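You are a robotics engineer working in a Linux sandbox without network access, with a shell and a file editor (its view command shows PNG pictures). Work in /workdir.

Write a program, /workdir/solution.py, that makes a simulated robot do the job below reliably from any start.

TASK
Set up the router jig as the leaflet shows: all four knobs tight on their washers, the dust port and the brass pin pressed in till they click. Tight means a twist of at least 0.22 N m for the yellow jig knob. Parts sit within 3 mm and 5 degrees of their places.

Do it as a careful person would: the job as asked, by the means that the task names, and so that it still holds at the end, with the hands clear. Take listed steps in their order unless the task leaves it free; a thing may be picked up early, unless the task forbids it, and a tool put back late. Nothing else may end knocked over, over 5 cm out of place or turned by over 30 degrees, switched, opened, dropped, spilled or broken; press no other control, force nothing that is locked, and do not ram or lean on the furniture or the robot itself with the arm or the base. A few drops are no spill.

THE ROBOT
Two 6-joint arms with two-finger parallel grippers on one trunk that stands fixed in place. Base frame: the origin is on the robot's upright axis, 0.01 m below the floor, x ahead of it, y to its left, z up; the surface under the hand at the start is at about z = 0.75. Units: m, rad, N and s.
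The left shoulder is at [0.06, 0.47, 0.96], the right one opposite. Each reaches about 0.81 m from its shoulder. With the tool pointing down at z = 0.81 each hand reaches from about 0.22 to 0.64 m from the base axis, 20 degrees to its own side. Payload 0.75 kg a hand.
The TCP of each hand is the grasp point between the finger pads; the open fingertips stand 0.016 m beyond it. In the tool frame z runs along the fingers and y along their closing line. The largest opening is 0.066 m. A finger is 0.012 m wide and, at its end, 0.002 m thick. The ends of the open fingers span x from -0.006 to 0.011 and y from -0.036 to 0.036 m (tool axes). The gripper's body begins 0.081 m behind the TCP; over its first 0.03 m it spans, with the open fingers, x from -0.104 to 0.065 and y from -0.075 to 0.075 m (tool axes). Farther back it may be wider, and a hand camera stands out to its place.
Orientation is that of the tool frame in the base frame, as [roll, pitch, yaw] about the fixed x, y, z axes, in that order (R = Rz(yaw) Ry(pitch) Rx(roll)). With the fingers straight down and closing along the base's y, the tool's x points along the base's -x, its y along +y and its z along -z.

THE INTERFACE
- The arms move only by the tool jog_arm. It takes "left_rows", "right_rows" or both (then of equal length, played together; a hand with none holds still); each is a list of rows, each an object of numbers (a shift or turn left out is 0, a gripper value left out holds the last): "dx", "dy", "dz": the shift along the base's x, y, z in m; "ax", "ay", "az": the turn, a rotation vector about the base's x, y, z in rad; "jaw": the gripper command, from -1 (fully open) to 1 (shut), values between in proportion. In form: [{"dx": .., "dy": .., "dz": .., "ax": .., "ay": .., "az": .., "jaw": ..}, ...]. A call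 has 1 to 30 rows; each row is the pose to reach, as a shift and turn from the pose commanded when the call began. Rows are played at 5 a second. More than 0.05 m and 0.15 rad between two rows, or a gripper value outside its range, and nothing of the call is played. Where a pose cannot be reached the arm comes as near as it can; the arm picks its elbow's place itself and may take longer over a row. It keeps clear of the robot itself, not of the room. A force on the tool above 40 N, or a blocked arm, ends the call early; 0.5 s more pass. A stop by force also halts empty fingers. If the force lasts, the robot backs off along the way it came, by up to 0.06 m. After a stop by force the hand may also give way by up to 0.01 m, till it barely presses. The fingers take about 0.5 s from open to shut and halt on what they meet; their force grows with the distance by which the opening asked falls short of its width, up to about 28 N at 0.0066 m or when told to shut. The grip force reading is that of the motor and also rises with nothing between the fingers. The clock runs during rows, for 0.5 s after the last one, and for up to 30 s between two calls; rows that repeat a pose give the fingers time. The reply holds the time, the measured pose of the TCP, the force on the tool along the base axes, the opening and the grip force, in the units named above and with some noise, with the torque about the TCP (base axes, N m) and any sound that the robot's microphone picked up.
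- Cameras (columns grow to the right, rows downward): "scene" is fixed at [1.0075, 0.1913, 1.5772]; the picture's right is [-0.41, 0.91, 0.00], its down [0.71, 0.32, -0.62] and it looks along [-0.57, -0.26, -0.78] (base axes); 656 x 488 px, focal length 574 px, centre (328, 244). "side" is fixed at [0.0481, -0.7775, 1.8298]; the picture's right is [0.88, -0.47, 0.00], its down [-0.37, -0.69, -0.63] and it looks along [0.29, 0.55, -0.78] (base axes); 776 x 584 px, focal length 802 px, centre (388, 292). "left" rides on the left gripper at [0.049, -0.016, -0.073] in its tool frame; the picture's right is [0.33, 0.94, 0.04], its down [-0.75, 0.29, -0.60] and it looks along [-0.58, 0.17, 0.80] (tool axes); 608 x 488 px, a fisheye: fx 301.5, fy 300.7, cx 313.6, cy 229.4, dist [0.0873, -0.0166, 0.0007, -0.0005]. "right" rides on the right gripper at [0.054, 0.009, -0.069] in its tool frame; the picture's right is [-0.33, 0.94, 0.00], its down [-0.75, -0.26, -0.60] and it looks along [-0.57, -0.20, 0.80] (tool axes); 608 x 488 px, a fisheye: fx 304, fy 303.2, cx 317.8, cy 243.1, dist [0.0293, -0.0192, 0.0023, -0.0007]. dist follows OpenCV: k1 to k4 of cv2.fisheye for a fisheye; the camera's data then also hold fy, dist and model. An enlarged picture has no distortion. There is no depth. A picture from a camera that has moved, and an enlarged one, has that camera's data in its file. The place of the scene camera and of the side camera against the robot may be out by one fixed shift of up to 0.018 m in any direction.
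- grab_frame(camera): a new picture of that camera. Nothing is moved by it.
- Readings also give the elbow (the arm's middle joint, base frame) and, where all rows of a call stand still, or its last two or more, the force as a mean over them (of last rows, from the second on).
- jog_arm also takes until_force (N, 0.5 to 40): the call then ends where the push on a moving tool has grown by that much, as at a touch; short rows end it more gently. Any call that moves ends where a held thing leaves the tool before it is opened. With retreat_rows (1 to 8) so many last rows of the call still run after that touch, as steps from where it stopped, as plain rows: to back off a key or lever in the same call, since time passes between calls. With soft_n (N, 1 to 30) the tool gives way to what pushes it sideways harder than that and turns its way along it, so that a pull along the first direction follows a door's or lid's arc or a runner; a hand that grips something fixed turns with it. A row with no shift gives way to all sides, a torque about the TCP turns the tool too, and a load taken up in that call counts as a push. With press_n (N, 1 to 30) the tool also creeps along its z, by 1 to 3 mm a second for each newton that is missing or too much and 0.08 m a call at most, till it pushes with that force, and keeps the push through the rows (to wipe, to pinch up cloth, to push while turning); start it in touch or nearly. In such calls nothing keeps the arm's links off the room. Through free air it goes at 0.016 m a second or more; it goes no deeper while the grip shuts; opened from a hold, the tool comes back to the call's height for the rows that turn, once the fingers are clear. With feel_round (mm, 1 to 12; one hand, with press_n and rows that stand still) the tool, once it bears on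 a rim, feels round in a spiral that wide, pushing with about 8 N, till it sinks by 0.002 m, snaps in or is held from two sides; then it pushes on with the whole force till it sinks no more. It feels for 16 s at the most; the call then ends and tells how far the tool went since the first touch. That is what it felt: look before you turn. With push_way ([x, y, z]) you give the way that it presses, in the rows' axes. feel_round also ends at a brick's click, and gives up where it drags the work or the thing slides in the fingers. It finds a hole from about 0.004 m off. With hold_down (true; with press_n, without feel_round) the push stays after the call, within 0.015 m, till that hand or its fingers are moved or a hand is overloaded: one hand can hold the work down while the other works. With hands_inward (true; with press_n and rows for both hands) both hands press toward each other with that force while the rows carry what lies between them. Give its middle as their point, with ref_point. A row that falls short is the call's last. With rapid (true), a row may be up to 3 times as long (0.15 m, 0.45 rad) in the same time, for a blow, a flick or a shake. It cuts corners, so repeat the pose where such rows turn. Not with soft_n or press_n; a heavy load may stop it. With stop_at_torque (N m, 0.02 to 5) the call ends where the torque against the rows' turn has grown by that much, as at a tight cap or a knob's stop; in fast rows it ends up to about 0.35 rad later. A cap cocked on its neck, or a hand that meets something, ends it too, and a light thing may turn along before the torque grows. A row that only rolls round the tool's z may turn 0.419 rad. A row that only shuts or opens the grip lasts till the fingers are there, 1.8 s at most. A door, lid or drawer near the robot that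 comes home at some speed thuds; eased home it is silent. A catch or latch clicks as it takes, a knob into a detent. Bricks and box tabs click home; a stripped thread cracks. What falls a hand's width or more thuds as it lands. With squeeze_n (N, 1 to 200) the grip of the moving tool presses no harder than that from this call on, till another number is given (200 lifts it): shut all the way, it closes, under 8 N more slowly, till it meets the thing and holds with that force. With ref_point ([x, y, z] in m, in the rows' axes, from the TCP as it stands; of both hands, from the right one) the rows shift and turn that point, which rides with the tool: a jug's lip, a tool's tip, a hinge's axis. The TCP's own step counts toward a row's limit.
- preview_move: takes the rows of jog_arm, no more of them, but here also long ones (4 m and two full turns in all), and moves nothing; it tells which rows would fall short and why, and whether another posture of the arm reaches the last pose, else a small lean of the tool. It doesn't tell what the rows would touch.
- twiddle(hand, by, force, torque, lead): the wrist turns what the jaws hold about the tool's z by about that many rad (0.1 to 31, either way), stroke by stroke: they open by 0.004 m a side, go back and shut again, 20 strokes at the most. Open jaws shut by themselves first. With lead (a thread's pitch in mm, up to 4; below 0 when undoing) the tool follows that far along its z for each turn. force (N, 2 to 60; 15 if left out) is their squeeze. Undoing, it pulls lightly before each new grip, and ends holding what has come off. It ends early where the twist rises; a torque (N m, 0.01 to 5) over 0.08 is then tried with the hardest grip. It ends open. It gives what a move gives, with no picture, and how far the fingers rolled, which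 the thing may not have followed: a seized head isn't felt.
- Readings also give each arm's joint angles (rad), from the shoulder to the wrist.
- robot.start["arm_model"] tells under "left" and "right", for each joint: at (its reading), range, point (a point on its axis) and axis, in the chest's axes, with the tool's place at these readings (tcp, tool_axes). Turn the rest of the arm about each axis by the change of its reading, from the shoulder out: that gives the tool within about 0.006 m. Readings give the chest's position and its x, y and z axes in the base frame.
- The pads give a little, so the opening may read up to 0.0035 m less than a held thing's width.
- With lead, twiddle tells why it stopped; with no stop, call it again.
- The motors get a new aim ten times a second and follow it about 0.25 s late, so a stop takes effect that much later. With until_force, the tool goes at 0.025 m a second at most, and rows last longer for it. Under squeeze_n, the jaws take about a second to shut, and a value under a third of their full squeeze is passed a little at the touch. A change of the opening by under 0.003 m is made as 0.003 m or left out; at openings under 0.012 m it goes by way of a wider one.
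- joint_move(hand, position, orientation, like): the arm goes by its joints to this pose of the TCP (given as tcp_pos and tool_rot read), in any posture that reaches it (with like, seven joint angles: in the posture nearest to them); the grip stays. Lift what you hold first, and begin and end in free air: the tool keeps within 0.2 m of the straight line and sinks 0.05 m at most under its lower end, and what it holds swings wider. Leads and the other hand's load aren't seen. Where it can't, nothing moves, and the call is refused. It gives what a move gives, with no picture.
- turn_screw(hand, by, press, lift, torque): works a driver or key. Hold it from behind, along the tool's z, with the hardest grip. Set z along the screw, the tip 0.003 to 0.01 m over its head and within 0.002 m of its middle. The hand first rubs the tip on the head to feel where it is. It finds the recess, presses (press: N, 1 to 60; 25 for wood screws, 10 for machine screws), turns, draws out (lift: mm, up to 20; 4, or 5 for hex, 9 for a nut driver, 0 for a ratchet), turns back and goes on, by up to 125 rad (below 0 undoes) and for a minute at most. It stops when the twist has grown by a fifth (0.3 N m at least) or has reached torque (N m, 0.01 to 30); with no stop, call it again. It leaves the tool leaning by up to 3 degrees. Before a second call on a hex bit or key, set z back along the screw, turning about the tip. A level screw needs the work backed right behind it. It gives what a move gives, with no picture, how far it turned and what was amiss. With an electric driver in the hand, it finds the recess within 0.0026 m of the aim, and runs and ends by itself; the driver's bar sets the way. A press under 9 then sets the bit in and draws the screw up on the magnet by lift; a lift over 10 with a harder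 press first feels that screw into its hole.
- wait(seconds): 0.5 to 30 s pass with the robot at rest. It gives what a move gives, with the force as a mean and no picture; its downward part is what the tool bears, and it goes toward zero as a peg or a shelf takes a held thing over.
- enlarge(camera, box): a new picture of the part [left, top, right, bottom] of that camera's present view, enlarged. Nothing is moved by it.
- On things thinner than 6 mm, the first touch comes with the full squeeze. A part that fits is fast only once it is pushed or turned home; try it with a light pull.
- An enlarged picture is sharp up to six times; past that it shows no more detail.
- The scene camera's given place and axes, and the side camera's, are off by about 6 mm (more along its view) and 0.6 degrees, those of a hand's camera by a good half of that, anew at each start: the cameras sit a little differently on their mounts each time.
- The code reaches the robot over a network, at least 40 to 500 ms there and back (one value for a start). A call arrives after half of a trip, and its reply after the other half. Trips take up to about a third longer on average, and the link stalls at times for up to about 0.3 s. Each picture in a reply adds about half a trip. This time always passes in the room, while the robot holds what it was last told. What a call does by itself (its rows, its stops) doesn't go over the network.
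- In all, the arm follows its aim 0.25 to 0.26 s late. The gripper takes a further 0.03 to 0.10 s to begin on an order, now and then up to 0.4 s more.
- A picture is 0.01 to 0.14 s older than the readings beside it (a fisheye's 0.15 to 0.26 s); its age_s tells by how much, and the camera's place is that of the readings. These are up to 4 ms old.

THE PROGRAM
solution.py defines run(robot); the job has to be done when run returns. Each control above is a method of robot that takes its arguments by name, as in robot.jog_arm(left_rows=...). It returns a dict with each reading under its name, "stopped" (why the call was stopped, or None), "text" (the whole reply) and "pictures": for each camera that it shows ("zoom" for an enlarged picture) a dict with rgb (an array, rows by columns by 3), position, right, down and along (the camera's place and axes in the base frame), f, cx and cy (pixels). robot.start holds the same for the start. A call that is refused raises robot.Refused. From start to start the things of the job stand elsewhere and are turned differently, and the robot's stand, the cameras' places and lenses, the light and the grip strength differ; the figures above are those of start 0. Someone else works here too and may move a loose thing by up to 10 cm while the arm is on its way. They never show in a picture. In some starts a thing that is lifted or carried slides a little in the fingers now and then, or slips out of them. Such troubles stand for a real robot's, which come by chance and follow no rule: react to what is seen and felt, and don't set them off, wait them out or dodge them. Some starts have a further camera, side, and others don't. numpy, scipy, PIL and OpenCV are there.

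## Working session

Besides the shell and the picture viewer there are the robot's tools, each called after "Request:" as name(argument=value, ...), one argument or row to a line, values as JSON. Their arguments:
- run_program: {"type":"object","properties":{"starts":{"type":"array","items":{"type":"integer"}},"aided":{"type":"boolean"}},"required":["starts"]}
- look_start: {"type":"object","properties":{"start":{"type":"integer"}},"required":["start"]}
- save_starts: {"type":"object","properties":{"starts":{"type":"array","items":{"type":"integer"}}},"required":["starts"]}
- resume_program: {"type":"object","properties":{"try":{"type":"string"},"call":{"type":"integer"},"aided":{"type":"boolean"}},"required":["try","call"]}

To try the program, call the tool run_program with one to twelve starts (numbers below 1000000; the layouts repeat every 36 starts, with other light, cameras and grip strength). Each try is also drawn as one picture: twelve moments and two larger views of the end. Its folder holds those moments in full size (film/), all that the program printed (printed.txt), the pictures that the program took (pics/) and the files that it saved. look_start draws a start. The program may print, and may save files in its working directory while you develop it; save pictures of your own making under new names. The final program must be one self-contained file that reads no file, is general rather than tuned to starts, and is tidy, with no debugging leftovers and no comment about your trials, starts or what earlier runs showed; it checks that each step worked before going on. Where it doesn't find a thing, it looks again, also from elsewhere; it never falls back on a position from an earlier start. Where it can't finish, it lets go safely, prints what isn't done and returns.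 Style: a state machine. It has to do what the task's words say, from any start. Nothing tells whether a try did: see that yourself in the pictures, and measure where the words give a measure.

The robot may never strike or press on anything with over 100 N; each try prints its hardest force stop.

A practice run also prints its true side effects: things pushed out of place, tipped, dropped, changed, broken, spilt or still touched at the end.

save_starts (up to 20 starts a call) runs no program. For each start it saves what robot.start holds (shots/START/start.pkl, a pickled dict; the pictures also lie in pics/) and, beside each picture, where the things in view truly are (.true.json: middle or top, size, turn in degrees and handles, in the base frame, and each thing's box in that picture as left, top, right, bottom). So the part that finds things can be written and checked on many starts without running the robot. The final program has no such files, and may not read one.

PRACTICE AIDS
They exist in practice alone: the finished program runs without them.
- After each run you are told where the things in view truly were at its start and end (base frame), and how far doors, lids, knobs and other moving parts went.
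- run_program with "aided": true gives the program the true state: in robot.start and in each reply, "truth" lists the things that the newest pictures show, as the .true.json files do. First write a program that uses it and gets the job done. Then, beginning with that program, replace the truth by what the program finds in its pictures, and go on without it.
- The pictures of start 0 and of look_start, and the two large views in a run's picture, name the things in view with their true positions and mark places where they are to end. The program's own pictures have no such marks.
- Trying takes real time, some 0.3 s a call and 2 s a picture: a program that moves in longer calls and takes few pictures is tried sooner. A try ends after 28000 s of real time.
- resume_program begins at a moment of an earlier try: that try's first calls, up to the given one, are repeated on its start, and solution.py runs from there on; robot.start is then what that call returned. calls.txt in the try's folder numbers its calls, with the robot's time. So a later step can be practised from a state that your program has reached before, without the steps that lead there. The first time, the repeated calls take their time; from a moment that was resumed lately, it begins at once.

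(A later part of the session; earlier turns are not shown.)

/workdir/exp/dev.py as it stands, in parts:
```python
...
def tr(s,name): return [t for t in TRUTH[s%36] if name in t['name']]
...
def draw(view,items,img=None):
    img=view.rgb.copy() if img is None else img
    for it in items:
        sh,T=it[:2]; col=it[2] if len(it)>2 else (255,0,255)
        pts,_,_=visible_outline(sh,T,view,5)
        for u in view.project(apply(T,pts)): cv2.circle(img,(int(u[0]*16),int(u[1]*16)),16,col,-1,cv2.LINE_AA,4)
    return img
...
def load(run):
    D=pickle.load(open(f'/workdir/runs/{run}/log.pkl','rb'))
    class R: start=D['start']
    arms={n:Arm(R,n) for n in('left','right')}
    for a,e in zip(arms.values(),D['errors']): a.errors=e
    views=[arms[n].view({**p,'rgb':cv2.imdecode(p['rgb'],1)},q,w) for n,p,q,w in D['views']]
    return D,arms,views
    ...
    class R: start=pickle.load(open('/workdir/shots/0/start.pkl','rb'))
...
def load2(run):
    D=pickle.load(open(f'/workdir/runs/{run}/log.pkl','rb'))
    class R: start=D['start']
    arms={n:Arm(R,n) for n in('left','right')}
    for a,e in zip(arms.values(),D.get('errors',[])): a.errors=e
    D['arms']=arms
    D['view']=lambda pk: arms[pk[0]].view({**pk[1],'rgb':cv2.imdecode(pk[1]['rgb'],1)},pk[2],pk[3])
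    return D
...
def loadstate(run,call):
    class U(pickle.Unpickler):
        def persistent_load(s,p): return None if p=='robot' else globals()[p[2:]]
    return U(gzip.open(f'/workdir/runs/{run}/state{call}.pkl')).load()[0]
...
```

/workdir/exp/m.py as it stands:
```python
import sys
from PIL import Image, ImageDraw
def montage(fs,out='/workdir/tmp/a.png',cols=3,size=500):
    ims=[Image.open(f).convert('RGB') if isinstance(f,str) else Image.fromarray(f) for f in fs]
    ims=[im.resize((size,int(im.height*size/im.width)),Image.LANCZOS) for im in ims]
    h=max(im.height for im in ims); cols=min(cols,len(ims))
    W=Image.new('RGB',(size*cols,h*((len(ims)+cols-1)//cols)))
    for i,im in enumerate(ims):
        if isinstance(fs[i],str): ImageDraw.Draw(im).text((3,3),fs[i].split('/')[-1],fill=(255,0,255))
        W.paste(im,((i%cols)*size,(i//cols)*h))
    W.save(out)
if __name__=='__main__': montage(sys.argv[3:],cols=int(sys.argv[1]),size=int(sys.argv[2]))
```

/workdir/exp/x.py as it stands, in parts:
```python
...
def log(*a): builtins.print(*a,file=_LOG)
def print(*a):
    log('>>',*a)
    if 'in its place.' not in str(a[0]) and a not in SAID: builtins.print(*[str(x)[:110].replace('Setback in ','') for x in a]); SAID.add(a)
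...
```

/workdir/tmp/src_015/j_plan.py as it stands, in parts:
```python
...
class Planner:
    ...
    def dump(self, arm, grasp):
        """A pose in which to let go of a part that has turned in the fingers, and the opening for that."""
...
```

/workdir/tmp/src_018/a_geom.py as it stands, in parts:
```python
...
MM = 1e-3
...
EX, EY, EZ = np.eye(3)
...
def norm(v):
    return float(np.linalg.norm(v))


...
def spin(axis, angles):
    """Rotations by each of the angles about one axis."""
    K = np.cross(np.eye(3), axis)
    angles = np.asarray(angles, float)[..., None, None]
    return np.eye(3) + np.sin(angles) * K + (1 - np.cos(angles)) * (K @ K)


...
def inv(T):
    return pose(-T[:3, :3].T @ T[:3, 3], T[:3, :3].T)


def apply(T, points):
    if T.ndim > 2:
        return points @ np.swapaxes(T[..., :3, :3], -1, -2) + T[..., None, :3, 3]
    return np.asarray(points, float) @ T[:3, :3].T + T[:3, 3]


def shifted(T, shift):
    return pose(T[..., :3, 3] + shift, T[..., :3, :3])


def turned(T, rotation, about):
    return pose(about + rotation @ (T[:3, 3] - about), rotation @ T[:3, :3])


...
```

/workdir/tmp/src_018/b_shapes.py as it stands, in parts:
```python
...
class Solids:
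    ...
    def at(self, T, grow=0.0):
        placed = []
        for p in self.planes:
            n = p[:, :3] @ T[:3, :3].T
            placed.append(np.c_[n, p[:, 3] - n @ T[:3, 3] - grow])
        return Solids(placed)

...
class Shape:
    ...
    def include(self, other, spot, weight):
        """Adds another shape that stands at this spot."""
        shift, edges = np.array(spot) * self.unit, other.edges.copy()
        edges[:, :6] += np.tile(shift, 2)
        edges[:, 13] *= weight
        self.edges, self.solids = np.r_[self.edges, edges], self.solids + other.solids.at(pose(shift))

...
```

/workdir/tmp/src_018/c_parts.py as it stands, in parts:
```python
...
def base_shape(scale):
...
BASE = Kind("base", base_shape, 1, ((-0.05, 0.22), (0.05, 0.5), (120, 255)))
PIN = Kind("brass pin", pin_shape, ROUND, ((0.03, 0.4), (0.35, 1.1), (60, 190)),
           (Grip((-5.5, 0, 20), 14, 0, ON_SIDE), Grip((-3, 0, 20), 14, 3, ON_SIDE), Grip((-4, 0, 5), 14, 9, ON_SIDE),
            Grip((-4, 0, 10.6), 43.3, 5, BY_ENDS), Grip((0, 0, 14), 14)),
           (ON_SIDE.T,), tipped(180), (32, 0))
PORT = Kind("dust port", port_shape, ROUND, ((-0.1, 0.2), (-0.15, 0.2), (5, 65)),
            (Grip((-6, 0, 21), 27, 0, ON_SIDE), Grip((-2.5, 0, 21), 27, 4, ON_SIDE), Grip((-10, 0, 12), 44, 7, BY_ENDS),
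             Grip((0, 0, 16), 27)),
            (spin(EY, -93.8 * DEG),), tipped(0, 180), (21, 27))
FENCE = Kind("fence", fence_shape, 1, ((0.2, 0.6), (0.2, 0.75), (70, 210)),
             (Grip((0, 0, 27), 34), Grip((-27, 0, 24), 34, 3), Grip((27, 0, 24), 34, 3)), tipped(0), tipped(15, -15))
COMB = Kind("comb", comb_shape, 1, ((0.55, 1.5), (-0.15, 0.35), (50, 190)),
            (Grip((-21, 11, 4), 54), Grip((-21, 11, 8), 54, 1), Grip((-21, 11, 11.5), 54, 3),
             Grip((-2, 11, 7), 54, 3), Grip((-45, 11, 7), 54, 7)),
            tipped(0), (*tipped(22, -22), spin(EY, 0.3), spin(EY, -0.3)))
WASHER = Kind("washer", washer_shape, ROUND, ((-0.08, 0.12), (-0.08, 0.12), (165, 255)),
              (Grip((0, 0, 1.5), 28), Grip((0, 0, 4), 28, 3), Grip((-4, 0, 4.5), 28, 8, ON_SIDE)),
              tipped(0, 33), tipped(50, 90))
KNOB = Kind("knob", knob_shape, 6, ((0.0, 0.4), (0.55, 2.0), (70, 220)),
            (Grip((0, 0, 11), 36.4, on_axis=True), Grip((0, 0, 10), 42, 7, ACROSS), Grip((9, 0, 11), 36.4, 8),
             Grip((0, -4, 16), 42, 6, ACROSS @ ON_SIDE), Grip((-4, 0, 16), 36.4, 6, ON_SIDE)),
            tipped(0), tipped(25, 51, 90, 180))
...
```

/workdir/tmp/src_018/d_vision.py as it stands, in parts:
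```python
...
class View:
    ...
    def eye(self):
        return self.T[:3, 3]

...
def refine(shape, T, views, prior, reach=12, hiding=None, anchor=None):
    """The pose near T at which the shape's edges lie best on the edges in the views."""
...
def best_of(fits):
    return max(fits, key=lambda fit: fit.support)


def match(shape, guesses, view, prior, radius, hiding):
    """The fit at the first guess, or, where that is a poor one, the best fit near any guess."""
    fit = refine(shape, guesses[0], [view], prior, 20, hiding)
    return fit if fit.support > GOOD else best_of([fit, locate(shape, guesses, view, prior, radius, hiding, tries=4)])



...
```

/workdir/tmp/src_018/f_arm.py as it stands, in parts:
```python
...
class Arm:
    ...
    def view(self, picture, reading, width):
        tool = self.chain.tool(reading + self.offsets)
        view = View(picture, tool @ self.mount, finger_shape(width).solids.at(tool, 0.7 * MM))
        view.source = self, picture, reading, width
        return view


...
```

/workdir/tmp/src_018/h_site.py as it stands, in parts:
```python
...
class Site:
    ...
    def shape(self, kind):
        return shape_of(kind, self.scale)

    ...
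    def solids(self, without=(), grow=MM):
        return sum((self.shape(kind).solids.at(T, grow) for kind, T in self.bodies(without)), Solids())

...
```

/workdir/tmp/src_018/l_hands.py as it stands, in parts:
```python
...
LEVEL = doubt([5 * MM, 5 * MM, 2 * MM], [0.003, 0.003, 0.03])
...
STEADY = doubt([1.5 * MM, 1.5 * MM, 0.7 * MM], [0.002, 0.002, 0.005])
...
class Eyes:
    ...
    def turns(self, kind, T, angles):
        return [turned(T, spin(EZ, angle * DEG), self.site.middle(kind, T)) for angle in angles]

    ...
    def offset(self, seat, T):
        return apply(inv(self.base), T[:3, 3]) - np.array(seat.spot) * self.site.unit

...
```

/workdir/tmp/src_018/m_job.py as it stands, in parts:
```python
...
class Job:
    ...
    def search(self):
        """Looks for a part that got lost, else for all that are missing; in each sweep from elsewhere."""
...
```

View /workdir/tmp/a.png

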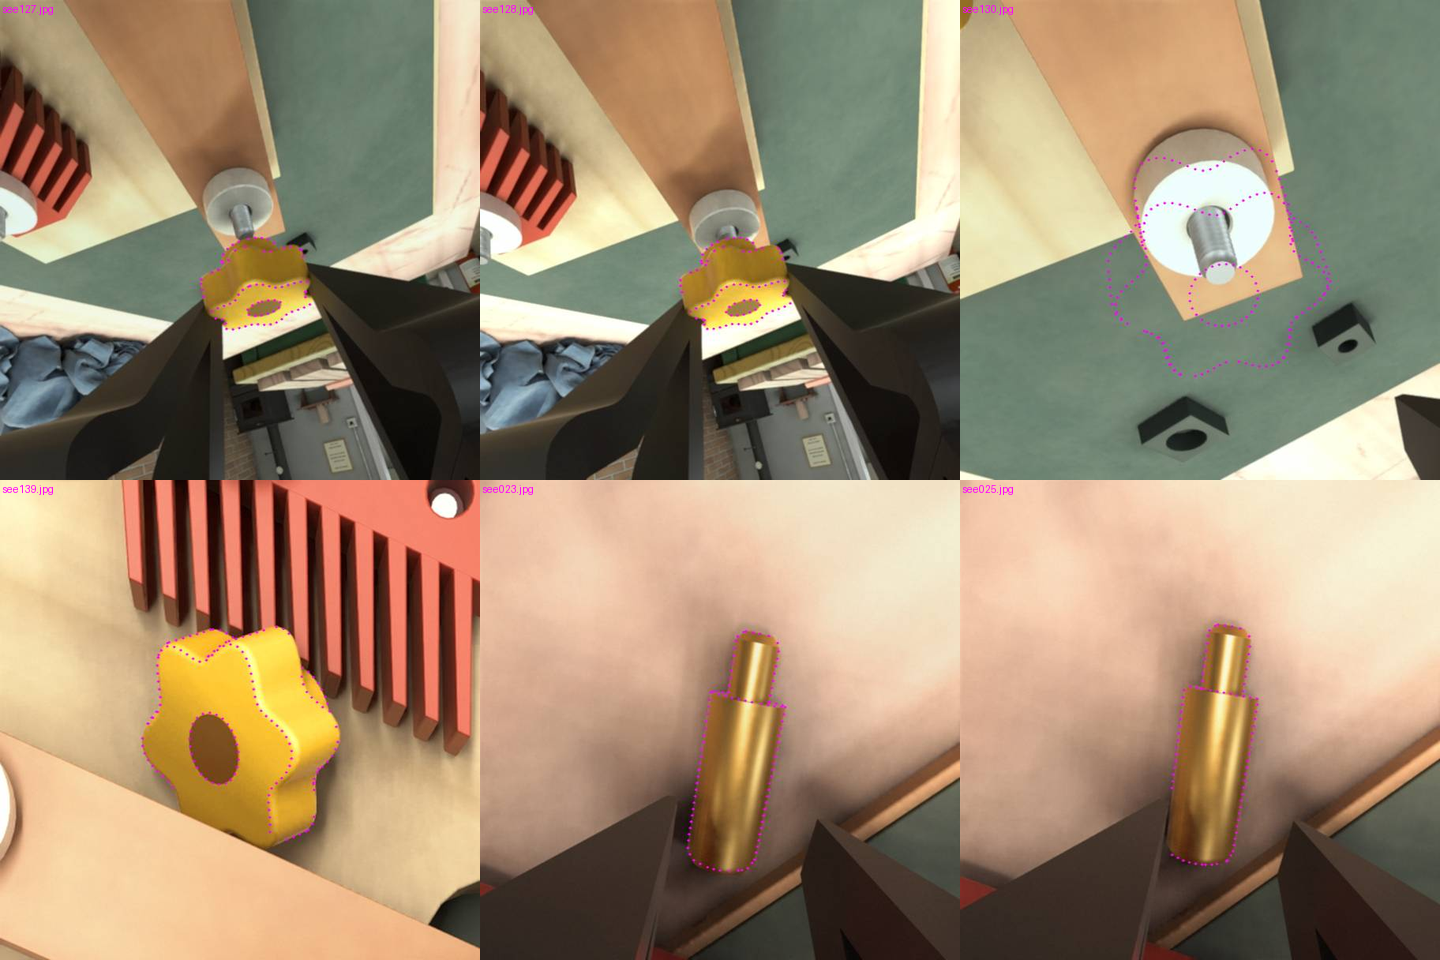

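```bash
cd /workdir && cat > exp/kn.py <<'EOF'
"python3 exp/kn.py kind runs... : release heights vs. the first inspection"
import sys,re,glob
import numpy as np
kind=sys.argv[1]
def vec(s): return np.array([float(x) for x in s.replace(',',' ').split()])
for pat in sys.argv[2:]:
  for r in sorted(glob.glob(f'/workdir/runs/{pat}*/log.txt')):
    txt=open(r).read(); m=re.search(r'^cal (\S+)',txt,re.M)
    if not m: continue
    sc=float(m[1]); out=[]
    for b in re.finditer(rf'^CARRY {kind}.*?\n(.*?)^CHECK[^\n]*\n(.*?)^[A-Z]',txt,re.M|re.S):
        body=b[1].split('CARRY')[-1]
        d=re.search(r'dest True .* lean (\d+) cam (\S+)',body)
        offs=[vec(x) for x in re.findall(r'offset \[([^\]]*)\]',body)]
        ins=re.search(r'inspect (\w+) sup=\S+ n=\d+ \[([^\]]*)\] tilt (\d+)',b[2])
        if d and offs and ins: out.append(f"L{d[1]}c{d[2]} n{len(offs)//2} {offs[-1][2]/sc:.1f}>{vec(ins[2])[2]/sc:.1f}{'' if ins[1]=='True' else 'X'}")
    print(r.split('/')[-2][1:].replace('_start','/'),' | '.join(out))
EOF
python3 exp/kn.py knob 017 018; grep -l "passed its limit" runs/01[5-8]*/log.txt; grep -B4 "passed its limit" runs/017_start2/log.txt | cut -c1-200 | head -8
```

```text
17/0 L5c-0.1 n1 6.4>6.5 | L39c-0.6 n1 6.0>6.0 | L0c0.0 n1 6.3>6.4 | L25c-0.4 n1 6.2>6.4
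17/1 L1c-0.0 n1 7.7>6.6 | L20c-0.3 n1 8.6>8.5 | L30c-0.5 n1 7.7>7.8 | L35c-0.6 n1 8.2>8.0
17/11 L0c0.0 n1 6.7>6.7 | L5c-0.1 n1 8.5>6.0 | L1c-0.0 n1 5.7>6.0 | L19c0.3 n1 6.0>6.4
17/13 L30c-0.5 n1 8.2>8.0 | L1c-0.0 n1 7.9>7.8
17/2 L0c0.0 n1 7.9>7.6 | L46c0.7 n2 6.9>7.8 | L5c-0.1 n1 7.7>7.7 | L30c-0.5 n1 7.7>7.5
17/21 L6c-0.1 n1 7.8>7.9 | L39c-0.6 n1 6.9>7.2 | L0c0.0 n1 6.9>7.2 | L19c-0.3 n1 6.7>7.1
17/26 L0c-0.0 n1 8.3>7.7 | L0c-0.0 n1 8.3>8.2 | L5c0.1 n2 8.5>7.9 | L0c0.0 n1 8.5>7.7
17/30 L0c-0.0 n1 8.1>7.6 | L30c-0.5 n1 8.6>8.3 | L1c-0.0 n1 8.6>8.1
17/4 L5c-0.1 n1 8.2>7.5 | L39c-0.6 n1 7.7>8.0 | L2c-0.0 n1 7.9>7.5 | L32c-0.5 n1 7.6>7.6
17/6 L0c-0.0 n1 9.5>10.3 | L35c-0.6 n1 8.7>8.7 | L3c0.1 n1 8.8>9.6 | L19c0.3 n1 8.1>8.5
17/7 L5c-0.1 n1 8.2>7.1 | L30c-0.5 n1 7.7>7.5 | L1c-0.0 n1 7.0>6.9 | L5c-0.1 n2 6.8>6.7
18/10 L0c-0.0 n1 8.6>8.4 | L30c-0.5 n1 8.6>7.9 | L14c-0.2 n1 8.7>7.9 | L35c-0.6 n1 7.9>7.9
18/12 L0c-0.0 n1 7.5>6.5 | L1c-0.0 n1 7.3>7.4 | L4c0.1 n1 6.9>7.1 | L10c-0.2 n1 7.4>6.5
18/13 L35c-0.6 n1 9.1>-2.2X | L35c-0.6 n1 7.8>6.7 | L10c0.2 n1 6.7>6.4 | L30c-0.5 n1 8.7>7.6 | L34c-0.6 n1 8.2>7.1
18/15 L5c-0.1 n1 7.6>7.3 | L39c-0.6 n1 7.7>7.9 | L0c0.0 n1 7.6>6.2 | L15c-0.3 n1 7.6>7.4
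18/16 L5c-0.1 n1 8.0>7.7 | L35c-0.6 n1 7.6>7.9 | L15c-0.3 n1 7.6>7.7 | L30c-0.5 n2 7.9>7.6
18/17 L6c-0.1 n1 8.0>7.4 | L39c-0.6 n1 8.3>8.8 | L15c0.3 n1 8.0>7.4 | L25c-0.4 n1 8.2>8.0
18/19 L0c-0.0 n1 7.7>8.1 | L35c-0.6 n1 8.4>8.2 | L3c-0.0 n1 8.1>7.8 | L9c0.2 n1 7.9>7.7
18/20 L0c-0.0 n1 7.3>7.2 | L39c-0.6 n1 8.1>7.6 | L0c0.0 n2 7.1>7.1 | L10c-0.2 n1 7.1>7.3
18/22 L1c-0.0 n1 8.8>8.2 | L0c-0.0 n1 8.6>8.1 | L5c-0.1 n1 8.5>8.0 | L20c-0.3 n1 8.4>8.1
18/23 L0c-0.0 n1 8.3>8.4 | L35c-0.6 n1 8.5>8.5 | L4c0.1 n1 8.3>8.5 | L20c-0.3 n2 8.5>8.6
18/25 L34c-0.6 n1 7.2>6.9 | L40c-0.6 n1 7.9>7.2 | L25c-0.4 n1 7.6>7.3 | L34c-0.6 n1 6.8>7.3
18/27 L5c-0.1 n1 5.8>6.1 | L2c-0.0 n1 6.1>6.4 | L20c-0.3 n1 6.9>6.7 | L44c0.7 n1 6.8>6.5
runs/015_start0/log.txt
runs/015_start11/log.txt
runs/015_start18/log.txt
runs/015_start4/log.txt
runs/017_start2/log.txt
runs/018_start22/log.txt
    push 26 F [-7.7, 6.9, 20.8] bias [ 3.6 -4.7] tip [-0.1 -0.1  0.2] lean 15
    push 29 F [11.8, -9.9, 28.3] bias [ 3.9 -4.4] tip [ 0.4 -0.4  0.1] lean 15
    push 29 F [11.0, -9.8, 27.6] bias [ 3.5 -3.9] tip [ 0.4 -0.4  0.1] lean 15
    push 32 F [18.0, -14.8, 31.2] bias [ 3.2 -3.6] tip [ 0.7 -0.5 -0.7] lean 15
    jog416  q6=-0.10 w=22.8 g=33.5 F [-10.3, 9.2, -1.5] M [-0.16, -0.22, 0.03] ['stopped in row 2 (left hand): the force on the tool passed its limit at 40 N (the readings are from after the stop); th
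```

```bash
cd /workdir && cat > tmp/t.py <<'EOF'
exec(open('/workdir/exp/dev.py').read())
H={0:6.3,1:7.8,11:6.3,13:7.4,2:7.6,21:7.3,26:7.9,30:8.1,4:7.6,6:9.2,7:7,10:8,12:6.9,15:7.3,16:7.7,17:7.9,19:8,20:7.3,22:8.1,23:8.5,25:7.2,27:6.4}
for s in sorted(H,key=H.get):
    sc=tr(s,'board')[0]['size'][0]/.84
    print(s,H[s],round(sc,3),*[f"{n}:{np.array(tr(s,n)[0]['size'])[[0,2]]*1e3/sc}" for n in('base','fence','washer','knob')])
EOF
python3 tmp/t.py; grep -h "^cal" runs/01[78]*/log.txt | cut -c1-12 | tr '\n' ' '; ls -d runs/01[78]*| tr '\n' ' '
```

```text
0 6.3 0.936 base:[300.31  86.56] fence:[289.62  39.54] washer:[27.79  8.55] knob:[41.68 23.51]
11 6.3 0.951 base:[299.62  86.21] fence:[290.16  39.95] washer:[28.39  9.46] knob:[42.05 23.13]
27 6.4 0.976 base:[300.15  86.05] fence:[289.9   39.95] washer:[27.66  9.22] knob:[42.   22.54]
12 6.9 0.969 base:[300.29  85.65] fence:[289.98  40.25] washer:[27.86  9.29] knob:[42.31 22.7 ]
7 7 0.995 base:[300.43  86.41] fence:[290.38  40.19] washer:[28.13  9.04] knob:[42.2  23.11]
25 7.2 0.938 base:[300.61  86.35] fence:[289.95  40.51] washer:[27.72  8.53] knob:[41.57 23.45]
21 7.3 0.929 base:[300.46  86.15] fence:[289.69  39.85] washer:[28.    8.62] knob:[42.   22.62]
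15 7.3 0.962 base:[300.45  86.29] fence:[290.05  39.5 ] washer:[28.07  9.36] knob:[41.58 22.87]
20 7.3 0.992 base:[299.5   85.71] fence:[289.41  40.34] washer:[28.24  9.08] knob:[42.35 23.19]
13 7.4 0.96 base:[300.15  85.46] fence:[289.73  39.6 ] washer:[28.14  9.38] knob:[41.69 22.93]
2 7.6 0.952 base:[300.3  86.1] fence:[289.8  39.9] washer:[28.35  9.45] knob:[42.  23.1]
4 7.6 0.93 base:[300.08  86.04] fence:[290.4  39.8] washer:[27.96  8.6 ] knob:[41.95 22.59]
16 7.7 0.965 base:[300.37  85.97] fence:[290.01  40.39] washer:[27.97  9.32] knob:[42.47 22.79]
1 7.8 0.923 base:[300.23  85.63] fence:[290.48  40.1 ] washer:[28.18  8.67] knob:[42.27 22.76]
26 7.9 0.998 base:[299.71  86.21] fence:[289.69  40.1 ] washer:[28.07  9.02] knob:[42.1  23.05]
17 7.9 0.949 base:[300.38  86.42] fence:[289.84  40.05] washer:[28.46  9.49] knob:[42.16 23.19]
10 8 0.961 base:[299.78  86.39] fence:[290.41  39.55] washer:[28.1   9.37] knob:[41.64 22.9 ]
19 8 0.999 base:[300.36  86.1 ] fence:[290.35  40.05] washer:[28.03  9.01] knob:[42.05 23.03]
30 8.1 0.965 base:[300.37  85.97] fence:[290.01  40.39] washer:[27.97  9.32] knob:[42.47 22.79]
22 8.1 0.944 base:[299.77  85.8 ] fence:[290.24  40.25] washer:[27.54  8.47] knob:[42.37 23.3 ]
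23 8.5 0.938 base:[299.54  86.35] fence:[289.95  40.51] washer:[27.72  8.53] knob:[41.57 23.45]
6 9.2 0.968 base:[299.63  85.76] fence:[290.33  40.3 ] washer:[27.9  9.3] knob:[42.36 22.73]
cal 0.934850 cal 0.921657 cal 0.953038 cal 0.953355 cal 0.952456 cal 0.927420 cal 0.995321 cal 0.963900 cal 0.929410 cal 0.962616 cal 0.993214 cal 0.957675 cal 0.969666 cal 0.954512 cal 0.962613 cal 0.966406 cal 0.947685 cal 0.995630 cal 0.991408 cal 0.943207 cal 0.936753 cal 0.937036 cal 0.975772 runs/017_start0 runs/017_start1 runs/017_start11 runs/017_start13 runs/017_start2 runs/017_start21 runs/017_start25 runs/017_start26 runs/017_start30 runs/017_start4 runs/017_start6 runs/017_start7 runs/018_start10 runs/018_start12 runs/018_start13 runs/018_start15 runs/018_start16 runs/018_start17 runs/018_start19 runs/018_start20 runs/018_start22 runs/018_start23 runs/018_start25 runs/018_start27 
```

```bash
cd /workdir && sed -n 70,120p exp/dev.py; cat src/d_vision.py | sed -n 80,222p; sed -n 1,21p src/c_parts.py; sed -n '/^def knob_shape/,/^def /p;/^def washer_shape/,/^def /p' src/c_parts.py; ls runs/018_start13/pics | grep "^7[12]"
```

```text
    D['arms']=arms
    D['view']=lambda pk: arms[pk[0]].view({**pk[1],'rgb':cv2.imdecode(pk[1]['rgb'],1)},pk[2],pk[3])
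    return D
import gzip
def loadstate(run,call):
    class U(pickle.Unpickler):
        def persistent_load(s,p): return None if p=='robot' else globals()[p[2:]]
    return U(gzip.open(f'/workdir/runs/{run}/state{call}.pkl')).load()[0]
def savestate(job,path):
    class P(pickle.Pickler):
        def persistent_id(s,o):
            if isinstance(o,Kind): return 'g:'+next(k for k,v in globals().items() if v is o)
            if o is job.robot: return 'robot'
            if isinstance(o,type) and globals().get(o.__name__) is o: return 'g:'+o.__name__
    with gzip.open(path,'wb',1) as f: P(f).dump((job,))
def why(arm,tools,width,relief,rise=0):
    tools=tools.reshape(-1,4,4); n=[len(tools)]
    for f in (lambda t:-t[:,2,2]>=np.cos(MOST_LEAN),lambda t:np.abs(t[:,2,1])<.3,lambda t:lengths(t[:,:3,3]-t[:,:3,2]*WRIST-arm.chain.shoulder)<.61,lambda t:arm.reaches(t)&arm.reaches(shifted(t,EZ*(rise+.008)))):
        tools=tools[f(tools)]; n.append(len(tools))
    r=[]
    if len(tools):
        r=np.array([(apply(tools,p)[...,2]-relief.height(apply(tools,p),b)).min(-1)-bl*MM for p,b,bl in hand_points(round(min(width+.0056,WIDEST)/MM))]).T*1e3
        r=r[np.argsort(-r.min(1))[:2]].round()
    return arm.name,n,np.array(r).tolist()


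EDGE_DOUBT = 0.4 * MM
GOOD = 0.72


@dataclass
class Fit:
    """A pose, the share of its edges that the pictures bear out, their number, and that share in the worst quarter."""
    T: np.ndarray
    support: float = 0.0
    points: int = 0
    weakest: float = 0.0


def quarters_of(pixels):
    """Masks that divide an outline into its two ends and its two sides."""
    u = np.linalg.svd(pixels - pixels.mean(0), full_matrices=False)[0]
    quarters = np.rint(np.arctan2(u[:, 1], u[:, 0]) / np.pi * 2) % 4
    return [quarters == k for k in np.unique(quarters)]


def doubt(shift, turn):
    """The information matrix of a pose that is known within these spreads."""
    return np.diag(1 / np.r_[np.broadcast_to(shift, 3), np.broadcast_to(turn, 3)] ** 2)


def visible_outline(shape, T, view, spacing, hiding=None):
    points, directions, weights = shape.outline(T, view, spacing)
    cover = view.cover + hiding if hiding else view.cover
    keep = ~cover.hide(view.eye, apply(T, points))
    return points[keep], directions[keep], weights[keep]


def refine(shape, T, views, prior, reach=12, hiding=None, anchor=None):
    """The pose near T at which the shape's edges lie best on the edges in the views."""
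    anchor = T if anchor is None else anchor
    for reach in [r for r in (32, 20, 12, 7, 4, 3) if r <= reach]:
        sigma = 2.0 if reach > 12 else 1.0
        found = []
        for view in views:
            points, directions, weights = visible_outline(shape, T, view, 4 if reach < 7 else 6, hiding)
            if len(points) >= 5:
                world = apply(T, points)
                pixels, normals = view.project(world), view.normals(world, directions @ T[:3, :3].T)
                found.append((view, points, weights, pixels, normals, *edges_near(view, pixels, normals, reach, sigma)))
        if not found:
            return Fit(T)
        for width in reach * np.array([0.7, 0.55, 0.45, 0.35, 0.3]):
            H, g, verdicts = np.zeros((6, 6)), np.zeros(6), []
            for view, points, weights, pixels, normals, offsets, strengths in found:
                world = apply(T, points)
                misses = offsets - ((view.project(world) - pixels) * normals).sum(1)[:, None]
                votes = strengths * np.exp(-0.5 * (misses / width) ** 2)
                rows, best = np.arange(len(points)), votes.argmax(1)
                J = view.slopes(world, normals, T[:3, 3])
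                spreads = np.hypot(width, EDGE_DOUBT * lengths(J[:, :3]))
                w = votes[rows, best] * weights * min(1.0, 60 / len(points)) / spreads ** 2
                H += J.T @ (J * w[:, None])
                g += J.T @ (w * misses[rows, best])
                verdicts.append((pixels, (strengths * np.exp(-0.5 * (misses / 1.5) ** 2)).max(1), weights))
            T = moved(T, np.linalg.solve(H + prior, g + prior @ step_between(T, anchor)))
    total = sum(weights.sum() for *_, weights in verdicts)
    weakest = min(np.average(agreeing[quarter], weights=weights[quarter])
                  for pixels, agreeing, weights in verdicts for quarter in quarters_of(pixels))
    return Fit(T, sum(agreeing @ weights for _, agreeing, weights in verdicts) / total, int(total), weakest)


def best_shifts(shape, T, view, radius, hiding=None, count=3):
    """Poses like T, shifted across the line of sight by up to radius to where the edges match best."""
    points, directions, weights = visible_outline(shape, T, view, 7, hiding)
    if len(points) < 5:
        return []
    world = apply(T, points)
    pixels, normals = view.project(world), view.normals(world, directions @ T[:3, :3].T)
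    middle = world.mean(0)
    sight = unit(middle - view.eye)
    axes = np.array([unit(np.cross(sight, view.T[:3, 1]))])
    axes = np.r_[axes, np.cross(sight, axes)]
    slopes = view.slopes(world, normals, middle)[:, :3] @ axes.T
    per_metre = np.median(np.linalg.norm(slopes, axis=1))
    ticks = np.linspace(-radius, radius, int(np.clip(radius * per_metre / 2.5, 3, 30)) * 2 + 1)
    grid = np.stack(np.meshgrid(ticks, ticks), -1).reshape(-1, 2)
    width = max(2.0, (ticks[1] - ticks[0]) * per_metre * 0.7)
    shrink = 2 ** int(np.log2(width / 1.2))
    field_ = oriented_edges(view, shrink)
    angles = np.round(np.arctan2(normals[:, 1], normals[:, 0]) / np.pi * len(field_)).astype(int) % len(field_)
    spots = np.round((view.project(world[None] + (grid @ axes)[:, None]) + 0.5) / shrink - 0.5).astype(int)
    spots = np.clip(spots, 0, np.array(field_.shape[:0:-1]) - 1)
    scores = (field_[angles, spots[..., 1], spots[..., 0]] @ weights).reshape(len(ticks), -1).astype(np.float32)
    peaks = np.where(scores >= cv2.dilate(scores, np.ones((5, 5))), scores, 0).ravel()
    return [(peaks[k] / weights.sum(), shifted(T, grid[k] @ axes)) for k in np.argsort(-peaks)[:count] if peaks[k] > 0]


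def oriented_edges(view, shrink, faint=0.04, ways=12):
    """For each direction of an edge's normal, how clearly such an edge runs near each pixel."""
    if ("edges", shrink) not in view.smoothed:
        image = cv2.resize(view.smooth(1.0), None, fx=1 / shrink, fy=1 / shrink, interpolation=cv2.INTER_AREA)
        image = np.log(image + 40)
        gx, gy = (cv2.Sobel(image, cv2.CV_32F, *d) / 8 for d in ((1, 0), (0, 1)))
        xx, yy, xy = (gx * gx).sum(2), (gy * gy).sum(2), (gx * gy).sum(2)
        power, way = np.hypot(xx - yy, 2 * xy), np.arctan2(2 * xy, xx - yy) / 2
        strength = power / (power + faint ** 2)
        view.smoothed["edges", shrink] = np.array([
            cv2.GaussianBlur(strength * np.cos(way - k * np.pi / ways).astype(np.float32) ** 16, (0, 0), 0.8)
            for k in range(ways)])
    return view.smoothed["edges", shrink]


def locate(shape, guesses, view, prior, radius, hiding=None, tries=3):
    """The best fit of the shape within radius of any of the guessed poses."""
    starts = [s for T in guesses for s in best_shifts(shape, T, view, radius, hiding)]
    starts.sort(key=lambda s: -s[0])
    fits = [refine(shape, T, [view], prior, 20, hiding) for _, T in starts[:tries]]
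    return best_of(fits + [Fit(guesses[0])])


def best_of(fits):
    return max(fits, key=lambda fit: fit.support)


def match(shape, guesses, view, prior, radius, hiding):
    """The fit at the first guess, or, where that is a poor one, the best fit near any guess."""
    fit = refine(shape, guesses[0], [view], prior, 20, hiding)
    return fit if fit.support > GOOD else best_of([fit, locate(shape, guesses, view, prior, radius, hiding, tries=4)])



def shake(shape, fit, view, hiding, gain=0.03):
    """Betters a poor fit by setting the thing free and trying it tilted every way."""
    free, axes = doubt(0.015, 0.3), [view.T[:3, :3] @ level(way * DEG) for way in range(0, 360, 45)]
    for angles in ((), (), (14, 30), (8, 20, 45), (8, 20)):
        if fit.support > GOOD + 0.08:
            break
        middle = apply(fit.T, shape.inner.mean(0))
        guesses = [turned(fit.T, spin(axis, angle * DEG), middle) for axis in axes for angle in angles]
        T = locate(shape, guesses, view, free, 5 * MM, hiding, tries=6).T if angles else fit.T
        other = refine(shape, T, [view], free, 12, hiding)
        if other.support > fit.support + gain and other.points > 0.6 * fit.points:
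            fit = other
        elif angles:
            break
    return fit


# ---------------------------------------------------------------- the parts, in millimetres at full size

FENCE_STUDS = [(110, 55), (-110, 55)]
COMB_STUDS = [(88, -38), (-52, -38)]
BIT_HOLE, PIN_HOLE, PORT_HOLE = (0, 32), (-132, 6), (0, 3)
BASE_HEIGHT, FENCE_HEIGHT, COMB_HEIGHT, WASHER_HEIGHT, BOARD_HEIGHT = 24, 40, 18, 9, 10
FENCE_STUD_HEIGHT, COMB_STUD_HEIGHT, DOWEL_HEIGHT, DOWEL_SPACING = 61.5, 39.6, 11.2, 42


def base_shape(scale):
    shape = Shape(scale).block(rectangle(-150, 150, -80, 80), 2.5 - BASE_HEIGHT, 0)
    shape.line(ring(circle(14.9, BIT_HOLE), 0), EZ, 2).line(ring(circle(4.1, PIN_HOLE), 0), EZ, 2)
    posts = [(spot, FENCE_STUD_HEIGHT) for spot in FENCE_STUDS] + [(spot, COMB_STUD_HEIGHT) for spot in COMB_STUDS]
    posts += [((x - DOWEL_SPACING, y), DOWEL_HEIGHT) for x, y in COMB_STUDS]
    for spot, top in posts:
        shape.lathe([(4, 0, None), (4, top - 1.6, 0), (2.6, top, 0)], spot)
    return shape


def washer_shape(scale):
    shape = Shape(scale).lathe([(13.7, 0, 0), (14, 0.3, 1), (14, 8.7, 1), (13.7, WASHER_HEIGHT, 0)])
    return shape.line(ring(circle(4.45), WASHER_HEIGHT), EZ, 1.5).line(ring(circle(4.45), 0), -EZ, 1.5)


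def knob_shape(scale):
def knob_shape(scale):
    def star(radius):
        a = np.arange(72) * 2 * np.pi / 72
        return np.c_[np.cos(a), np.sin(a)] * (radius + 2.55 * np.cos(6 * a))[:, None]

    shape = Shape(scale).lathe([(11, 0, 0), (11, 9.2, None)])
    outer, inner = star(18.45), star(17.9)
    shape.loft([ring(inner, 9.2), ring(outer, 9.8), ring(outer, 22), ring(inner, 22.6)], [0.5, 0, 0, 0.5])
    core = circle(16, sides=12)
    shape.bulk(ring(core, 9.2), ring(core, 22.6))
    for k in range(3):
        lobes = np.roll(outer, 4 - 12 * k, axis=0)[np.r_[0:9:2, 36:45:2]]
        shape.bulk(ring(lobes, 9.2), ring(lobes, 22.6))
    return shape.line(ring(circle(6.55), 22.6), EZ).line(ring(circle(4.3), 0), -EZ)


def pin_shape(scale):
710_zoom.json
710_zoom.png
711_zoom.json
711_zoom.png
715_zoom.json
715_zoom.png
723_zoom.json
723_zoom.png
728_zoom.json
728_zoom.png
729_zoom.json
729_zoom.png
```

```bash
cd /workdir && cat >> exp/dev.py <<'EOF'
import json,os
def picview(run,D,n):
    "View of the picture taken in call n (dev numbering)"
    f=f'/workdir/runs/{run}/pics/{n:03d}_zoom'; p=json.load(open(f+'.json')); p['rgb']=cv2.imread(f+'.png')[...,::-1].copy()
    c=[c for c in D['calls'] if c[0]<n][-1]; arm=D['arms'][c[1]]
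    return arm.view(p,c[4],c[7])
def pics(run): return sorted(int(f.split('_')[0]) for f in os.listdir(f'/workdir/runs/{run}/pics') if f.endswith('zoom.png'))
EOF
cat runs/018_start13/pics/728_zoom.json; sed -n 722,731p runs/018_start13/calls.txt; grep -n "def include" -A12 src/b_shapes.py; grep -n "def outline" -A32 src/b_shapes.py
```

```text
{"position": [0.4141, -0.0253, 0.9284], "right": [0.9944, 0.1049, -0.0122], "down": [0.1055, -0.9809, 0.1637], "along": [0.0052, -0.164, -0.9865], "f": 1007.3, "cx": 358.0, "cy": 482.2, "age_s": 0.25}722 1084.7 s jog_arm
723 1085.7 s jog_arm
724 1086.7 s jog_arm
725 1087.7 s jog_arm
726 1090.1 s jog_arm
727 1090.2 s enlarge
728 1091.5 s jog_arm
729 1093.3 s jog_arm
730 1093.5 s enlarge
731 1093.7 s enlarge
80:    def include(self, other, spot, weight):
81-        """Adds another shape that stands at this spot."""
82-        shift, edges = np.array(spot) * self.unit, other.edges.copy()
83-        edges[:, :6] += np.tile(shift, 2)
84-        edges[:, 13] *= weight
85-        self.edges, self.solids = np.r_[self.edges, edges], self.solids + other.solids.at(pose(shift))
86-
87-    def _add(self, a, b, n1, n2, sharp, weight):
88-        rows = np.c_[a * self.unit, b * self.unit, n1, n2, np.tile([sharp, weight], (len(a), 1))]
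89-        self.edges = np.r_[self.edges, rows]
90-
91-    def loft(self, rings, crisp, weight=1.0):
92-        """A skin over rings; crisp tells which rings show as lines even off the silhouette."""
130:    def outline(self, T, view, spacing):
131-        """Evenly spaced points on the edges that face the view, with directions and weights."""
132-        eye = apply(inv(T), view.eye)
133-        a, b, n1, n2 = (self.edges[:, k:k + 3] for k in (0, 3, 6, 9))
134-        sight = unit(eye - (a + b) / 2)
135-        c1, c2 = (n1 * sight).sum(1), (n2 * sight).sum(1)
136-        front, back = np.maximum(c1, c2), np.minimum(c1, c2)
137-        silhouette = (front > 0) & (back <= 0)
138-        shown = silhouette | ((self.edges[:, 12] > 0) & (back > 0.05))
139-        a, b, sight = a[shown], b[shown], sight[shown]
140-        distance = np.linalg.norm(eye - (a + b) / 2, axis=1)
141-        length = np.linalg.norm(np.cross(b - a, sight), axis=1) / distance * view.f
142-        total = np.r_[0, np.cumsum(length)]
143-        marks = np.arange(spacing / 2, total[-1], max(spacing, total[-1] / 4000))
144-        k = np.searchsorted(total, marks, side="right") - 1
145-        points = a[k] + (b - a)[k] * ((marks - total[k]) / length[k])[:, None]
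146-        keep = view.inside(apply(T, points))
147-        keep[keep] = ~self.solids.at(np.eye(4), -0.15 * MM).hide(eye, points[keep])
148-        weight = self.edges[shown, 13] * np.where(silhouette[shown], 1, self.edges[shown, 12])
149-        return points[keep], unit(b - a)[k][keep], weight[k][keep]
150-
```

```bash
cd /workdir && python3 - <<'EOF'
s=open('exp/dev.py').read()
s=s[:s.index('def picview')]+'''def shots(run):
    "call number -> picture file stem"
    P=sorted(int(f.split('_')[0]) for f in os.listdir(f'/workdir/runs/{run}/pics') if f.endswith('zoom.png'))
    C=[int(l.split()[0]) for l in open(f'/workdir/runs/{run}/calls.txt') if 'enlarge' in l]
    return {c:f'/workdir/runs/{run}/pics/{p:03d}_zoom' for c,p in zip(C,P)}
def picview(S,D,n):
    p=json.load(open(S[n]+'.json')); p['rgb']=cv2.imread(S[n]+'.png')[...,::-1].copy()
    c=[c for c in D['calls'] if c[0]<n][-1]; arm=D['arms'][c[1]]
    return arm.view(p,c[4],c[7])
def states(run): return [(m[1],m[2],int(m[3])) for m in re.finditer(r'^([A-Z]+) (.*) call=(\\d+)',open(f'/workdir/runs/{run}/log.txt').read(),re.M)]
'''
open('exp/dev.py','w').write(s)
EOF
cat > tmp/g1.py <<'EOF'
exec(open('/workdir/exp/dev.py').read())
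cases=[]
for run in sorted(os.path.basename(r) for r in glob.glob('/workdir/runs/018_*')):
    D=load2(run); S=shots(run); st=states(run)
    for a,b in zip(st,st[1:]):
        if a[0]=='CARRY' and b[0]=='CHECK':
            n=max(c for c in S if c<=b[2]); job=loadstate(run,b[2]); v=picview(S,D,n)
            v.source=None; cases.append((run,b[2],a[1],v))
pickle.dump(cases,open('/workdir/tmp/gauge_cases.pkl','wb')); print(len(cases))
EOF
python3 tmp/g1.py
cat > tmp/g2.py <<'EOF'
exec(open('/workdir/exp/dev.py').read())
np.set_printoptions(precision=1)
cases=pickle.load(open('/workdir/tmp/gauge_cases.pkl','rb')); R={}
for run,call,kind,v in cases:
    if kind!='knob': continue
    job=loadstate(run,call); H=job.hands; site=job.site; seat=job.seat; part=seat.part; seat.part=None; T=part.T
    held=site.shape(KNOB).solids.at(T,1.5*MM); site.jigs={}
    res=[H.offset(seat,T)]
    for w,wo in ((1,1),(4,1)):
        sh=base_shape(site.scale); ms=[s for s in site.seats if s.part and s.done and s.kind in(FENCE,COMB,WASHER)]
        for s in ms: sh.include(site.shape(s.kind),s.spot,w if s is seat.under else wo if s.kind is WASHER else .5)
        hid=site.solids([BASE,*ms])+held
        f=refine(sh,H.base,[v],STEADY,20,hid); f=refine(sh,f.T,[v],STEADY,12,hid)
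        res.append(apply(inv(f.T),T[:3,3])-np.array(seat.spot)*site.unit)
    R[run,call]=np.array(res)*1e3
    if np.abs(R[run,call][:,:2]).max()>1.1 or call==729: print(run,call,site.seats.index(seat),*R[run,call],round(f.support,2))
    if (run,call)==('018_start13',729): cv2.imwrite('/workdir/tmp/b.png',np.hstack([draw(v,[(sh,B),(site.shape(KNOB),T,(0,0,255))]) for B in (H.base,f.T)])[...,::-1])
A=np.array(list(R.values())); print('rms xy',np.sqrt((A[...,:2]**2).mean(0)).round(2).tolist(),'z sd within start',A[...,2].reshape(-1,3)[np.array([k[0]!='018_start13' for k in R])].reshape(-1,4,3).std(1).mean(0).round(2).tolist())
EOF
python3 tmp/g2.py
```

```text
157
018_start13 729 9 [ 0.8 -0.7  8.7] [-1.2 -1.3 10.4] [-2.1 -1.3 11. ] 0.76
rms xy [[0.34, 0.35], [0.37, 0.39], [0.46, 0.41]] z sd within start [0.24, 0.26, 0.25]
```

View /workdir/tmp/b.png

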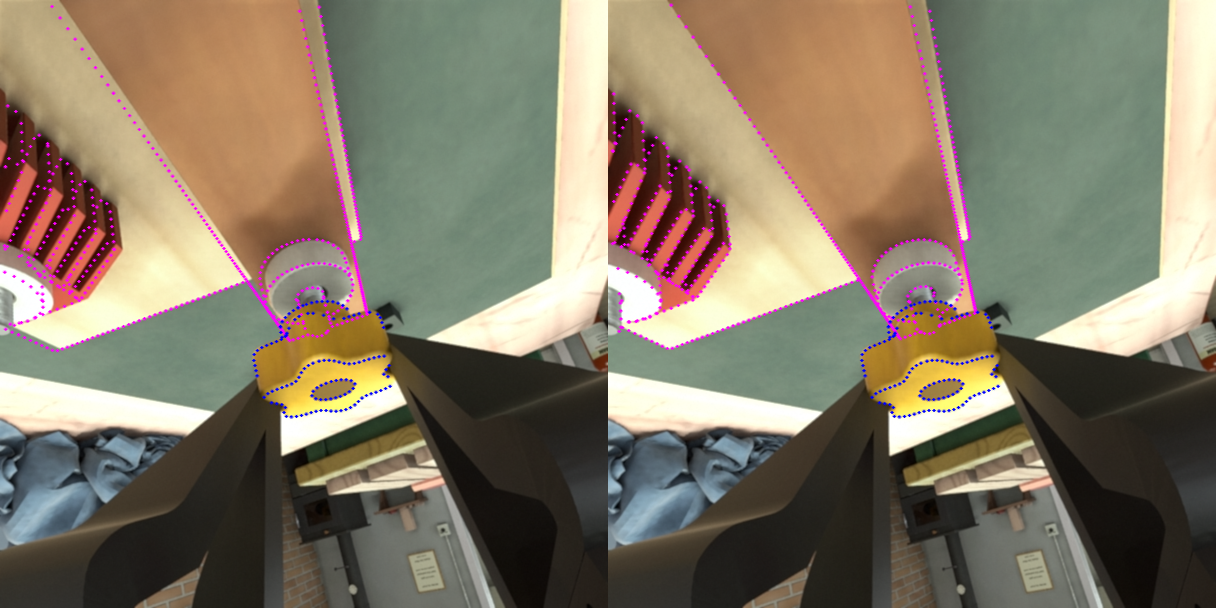

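```bash
cd /workdir && cat > tmp/g3.py <<'EOF'
exec(open('/workdir/exp/dev.py').read())
np.set_printoptions(precision=1)
cases=pickle.load(open('/workdir/tmp/gauge_cases.pkl','rb'))[int(sys.argv[1])::2]; rng=np.random.default_rng(0); E=[]; tm=np.zeros(4)
for run,call,kind,v in cases:
    job=loadstate(run,call); H=job.hands; site=job.site; seat=job.seat; part=seat.part; seat.part=None; T=part.T
    held=site.shape(seat.kind).solids.at(T,1.5*MM); spot=np.array(seat.spot)*site.unit
    def model(kinds):
        sh=base_shape(site.scale); ms=[s for s in site.seats if s.part and s.done and s.kind in kinds]
        for s in ms: sh.include(site.shape(s.kind),s.spot,.5 if s.kind.sides==1 else 1)
        return sh,site.solids([BASE,*ms])+held
    def plain(B,sh,hid):
        f=match(sh,H.turns(BASE,B,np.array([0,-1,1,-2,2,-3,3])*1.5),v,LEVEL,.01,hid); return refine(sh,f.T,[v],LEVEL,7,hid)
    def multi(f,sh,hid,d,reach):
        return best_of([f]+[refine(sh,shifted(f.T,w*d),[v],LEVEL,reach,hid) for w in np.r_[np.eye(3),-np.eye(3)]])
    A,Bm=model((FENCE,COMB)),model((FENCE,COMB,WASHER,PIN,PORT)); F=[]
    for k in range(3):
        B=turned(shifted(H.base,rng.normal(0,[2.5,2.5,1.5])*MM),spin(EZ,rng.normal(0,.01)),H.base[:3,3]); t=[time.time()]
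        a=plain(B,*A); t+=[time.time()]; b=plain(B,*Bm); t+=[time.time()]; c=multi(b,*Bm,3*MM,12); t+=[time.time()]
        d=best_of([b,refine(Bm[0],b.T,[v],LEVEL,32,Bm[1])]); t+=[time.time()]; tm+=np.diff(t); F.append([a,b,c,d])
    ref=best_of([f for r in F for f in r[1:]])
    e=np.array([[norm(apply(f.T,spot)-apply(ref.T,spot)) for f in r] for r in F])*1e3; E.append(e)
    if e.max()>1.2: print(run,call,kind,e.max(0),np.array([[f.support for f in r] for r in F]).min(0).round(2).tolist(),round(ref.support,2),ref.points)
E=np.concatenate(E); print(len(E),(E>1).sum(0),(E>2).sum(0),np.median(E,0).round(2).tolist(),(tm/len(E)).round(2).tolist())
EOF
export OMP_NUM_THREADS=1; time (python3 tmp/g3.py 0 & python3 tmp/g3.py 1; wait)
```

```text
018_start17 588 washer [0.5 0.3 1.3 0.1] [0.67, 0.67, 0.68, 0.68] 0.69 167
237 [3 0 1 0] [0 0 0 0] [0.08, 0.03, 0.01, 0.02] [0.19, 0.16, 0.3, 0.07]
018_start10 451 comb [6.6 6.6 0.2 0.3] [0.75, 0.75, 0.93, 0.92] 0.94 194
018_start16 631 washer [2.3 1.7 1.5 1.5] [0.85, 0.65, 0.67, 0.66] 0.71 131
018_start25 650 washer [1.3 0.2 0.6 0.2] [0.8, 0.74, 0.74, 0.74] 0.74 183
234 [7 2 1 1] [4 1 0 0] [0.07, 0.04, 0.01, 0.03] [0.2, 0.18, 0.29, 0.07]
real	2m58.775s
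user	5m47.240s
sys	0m2.918s
```

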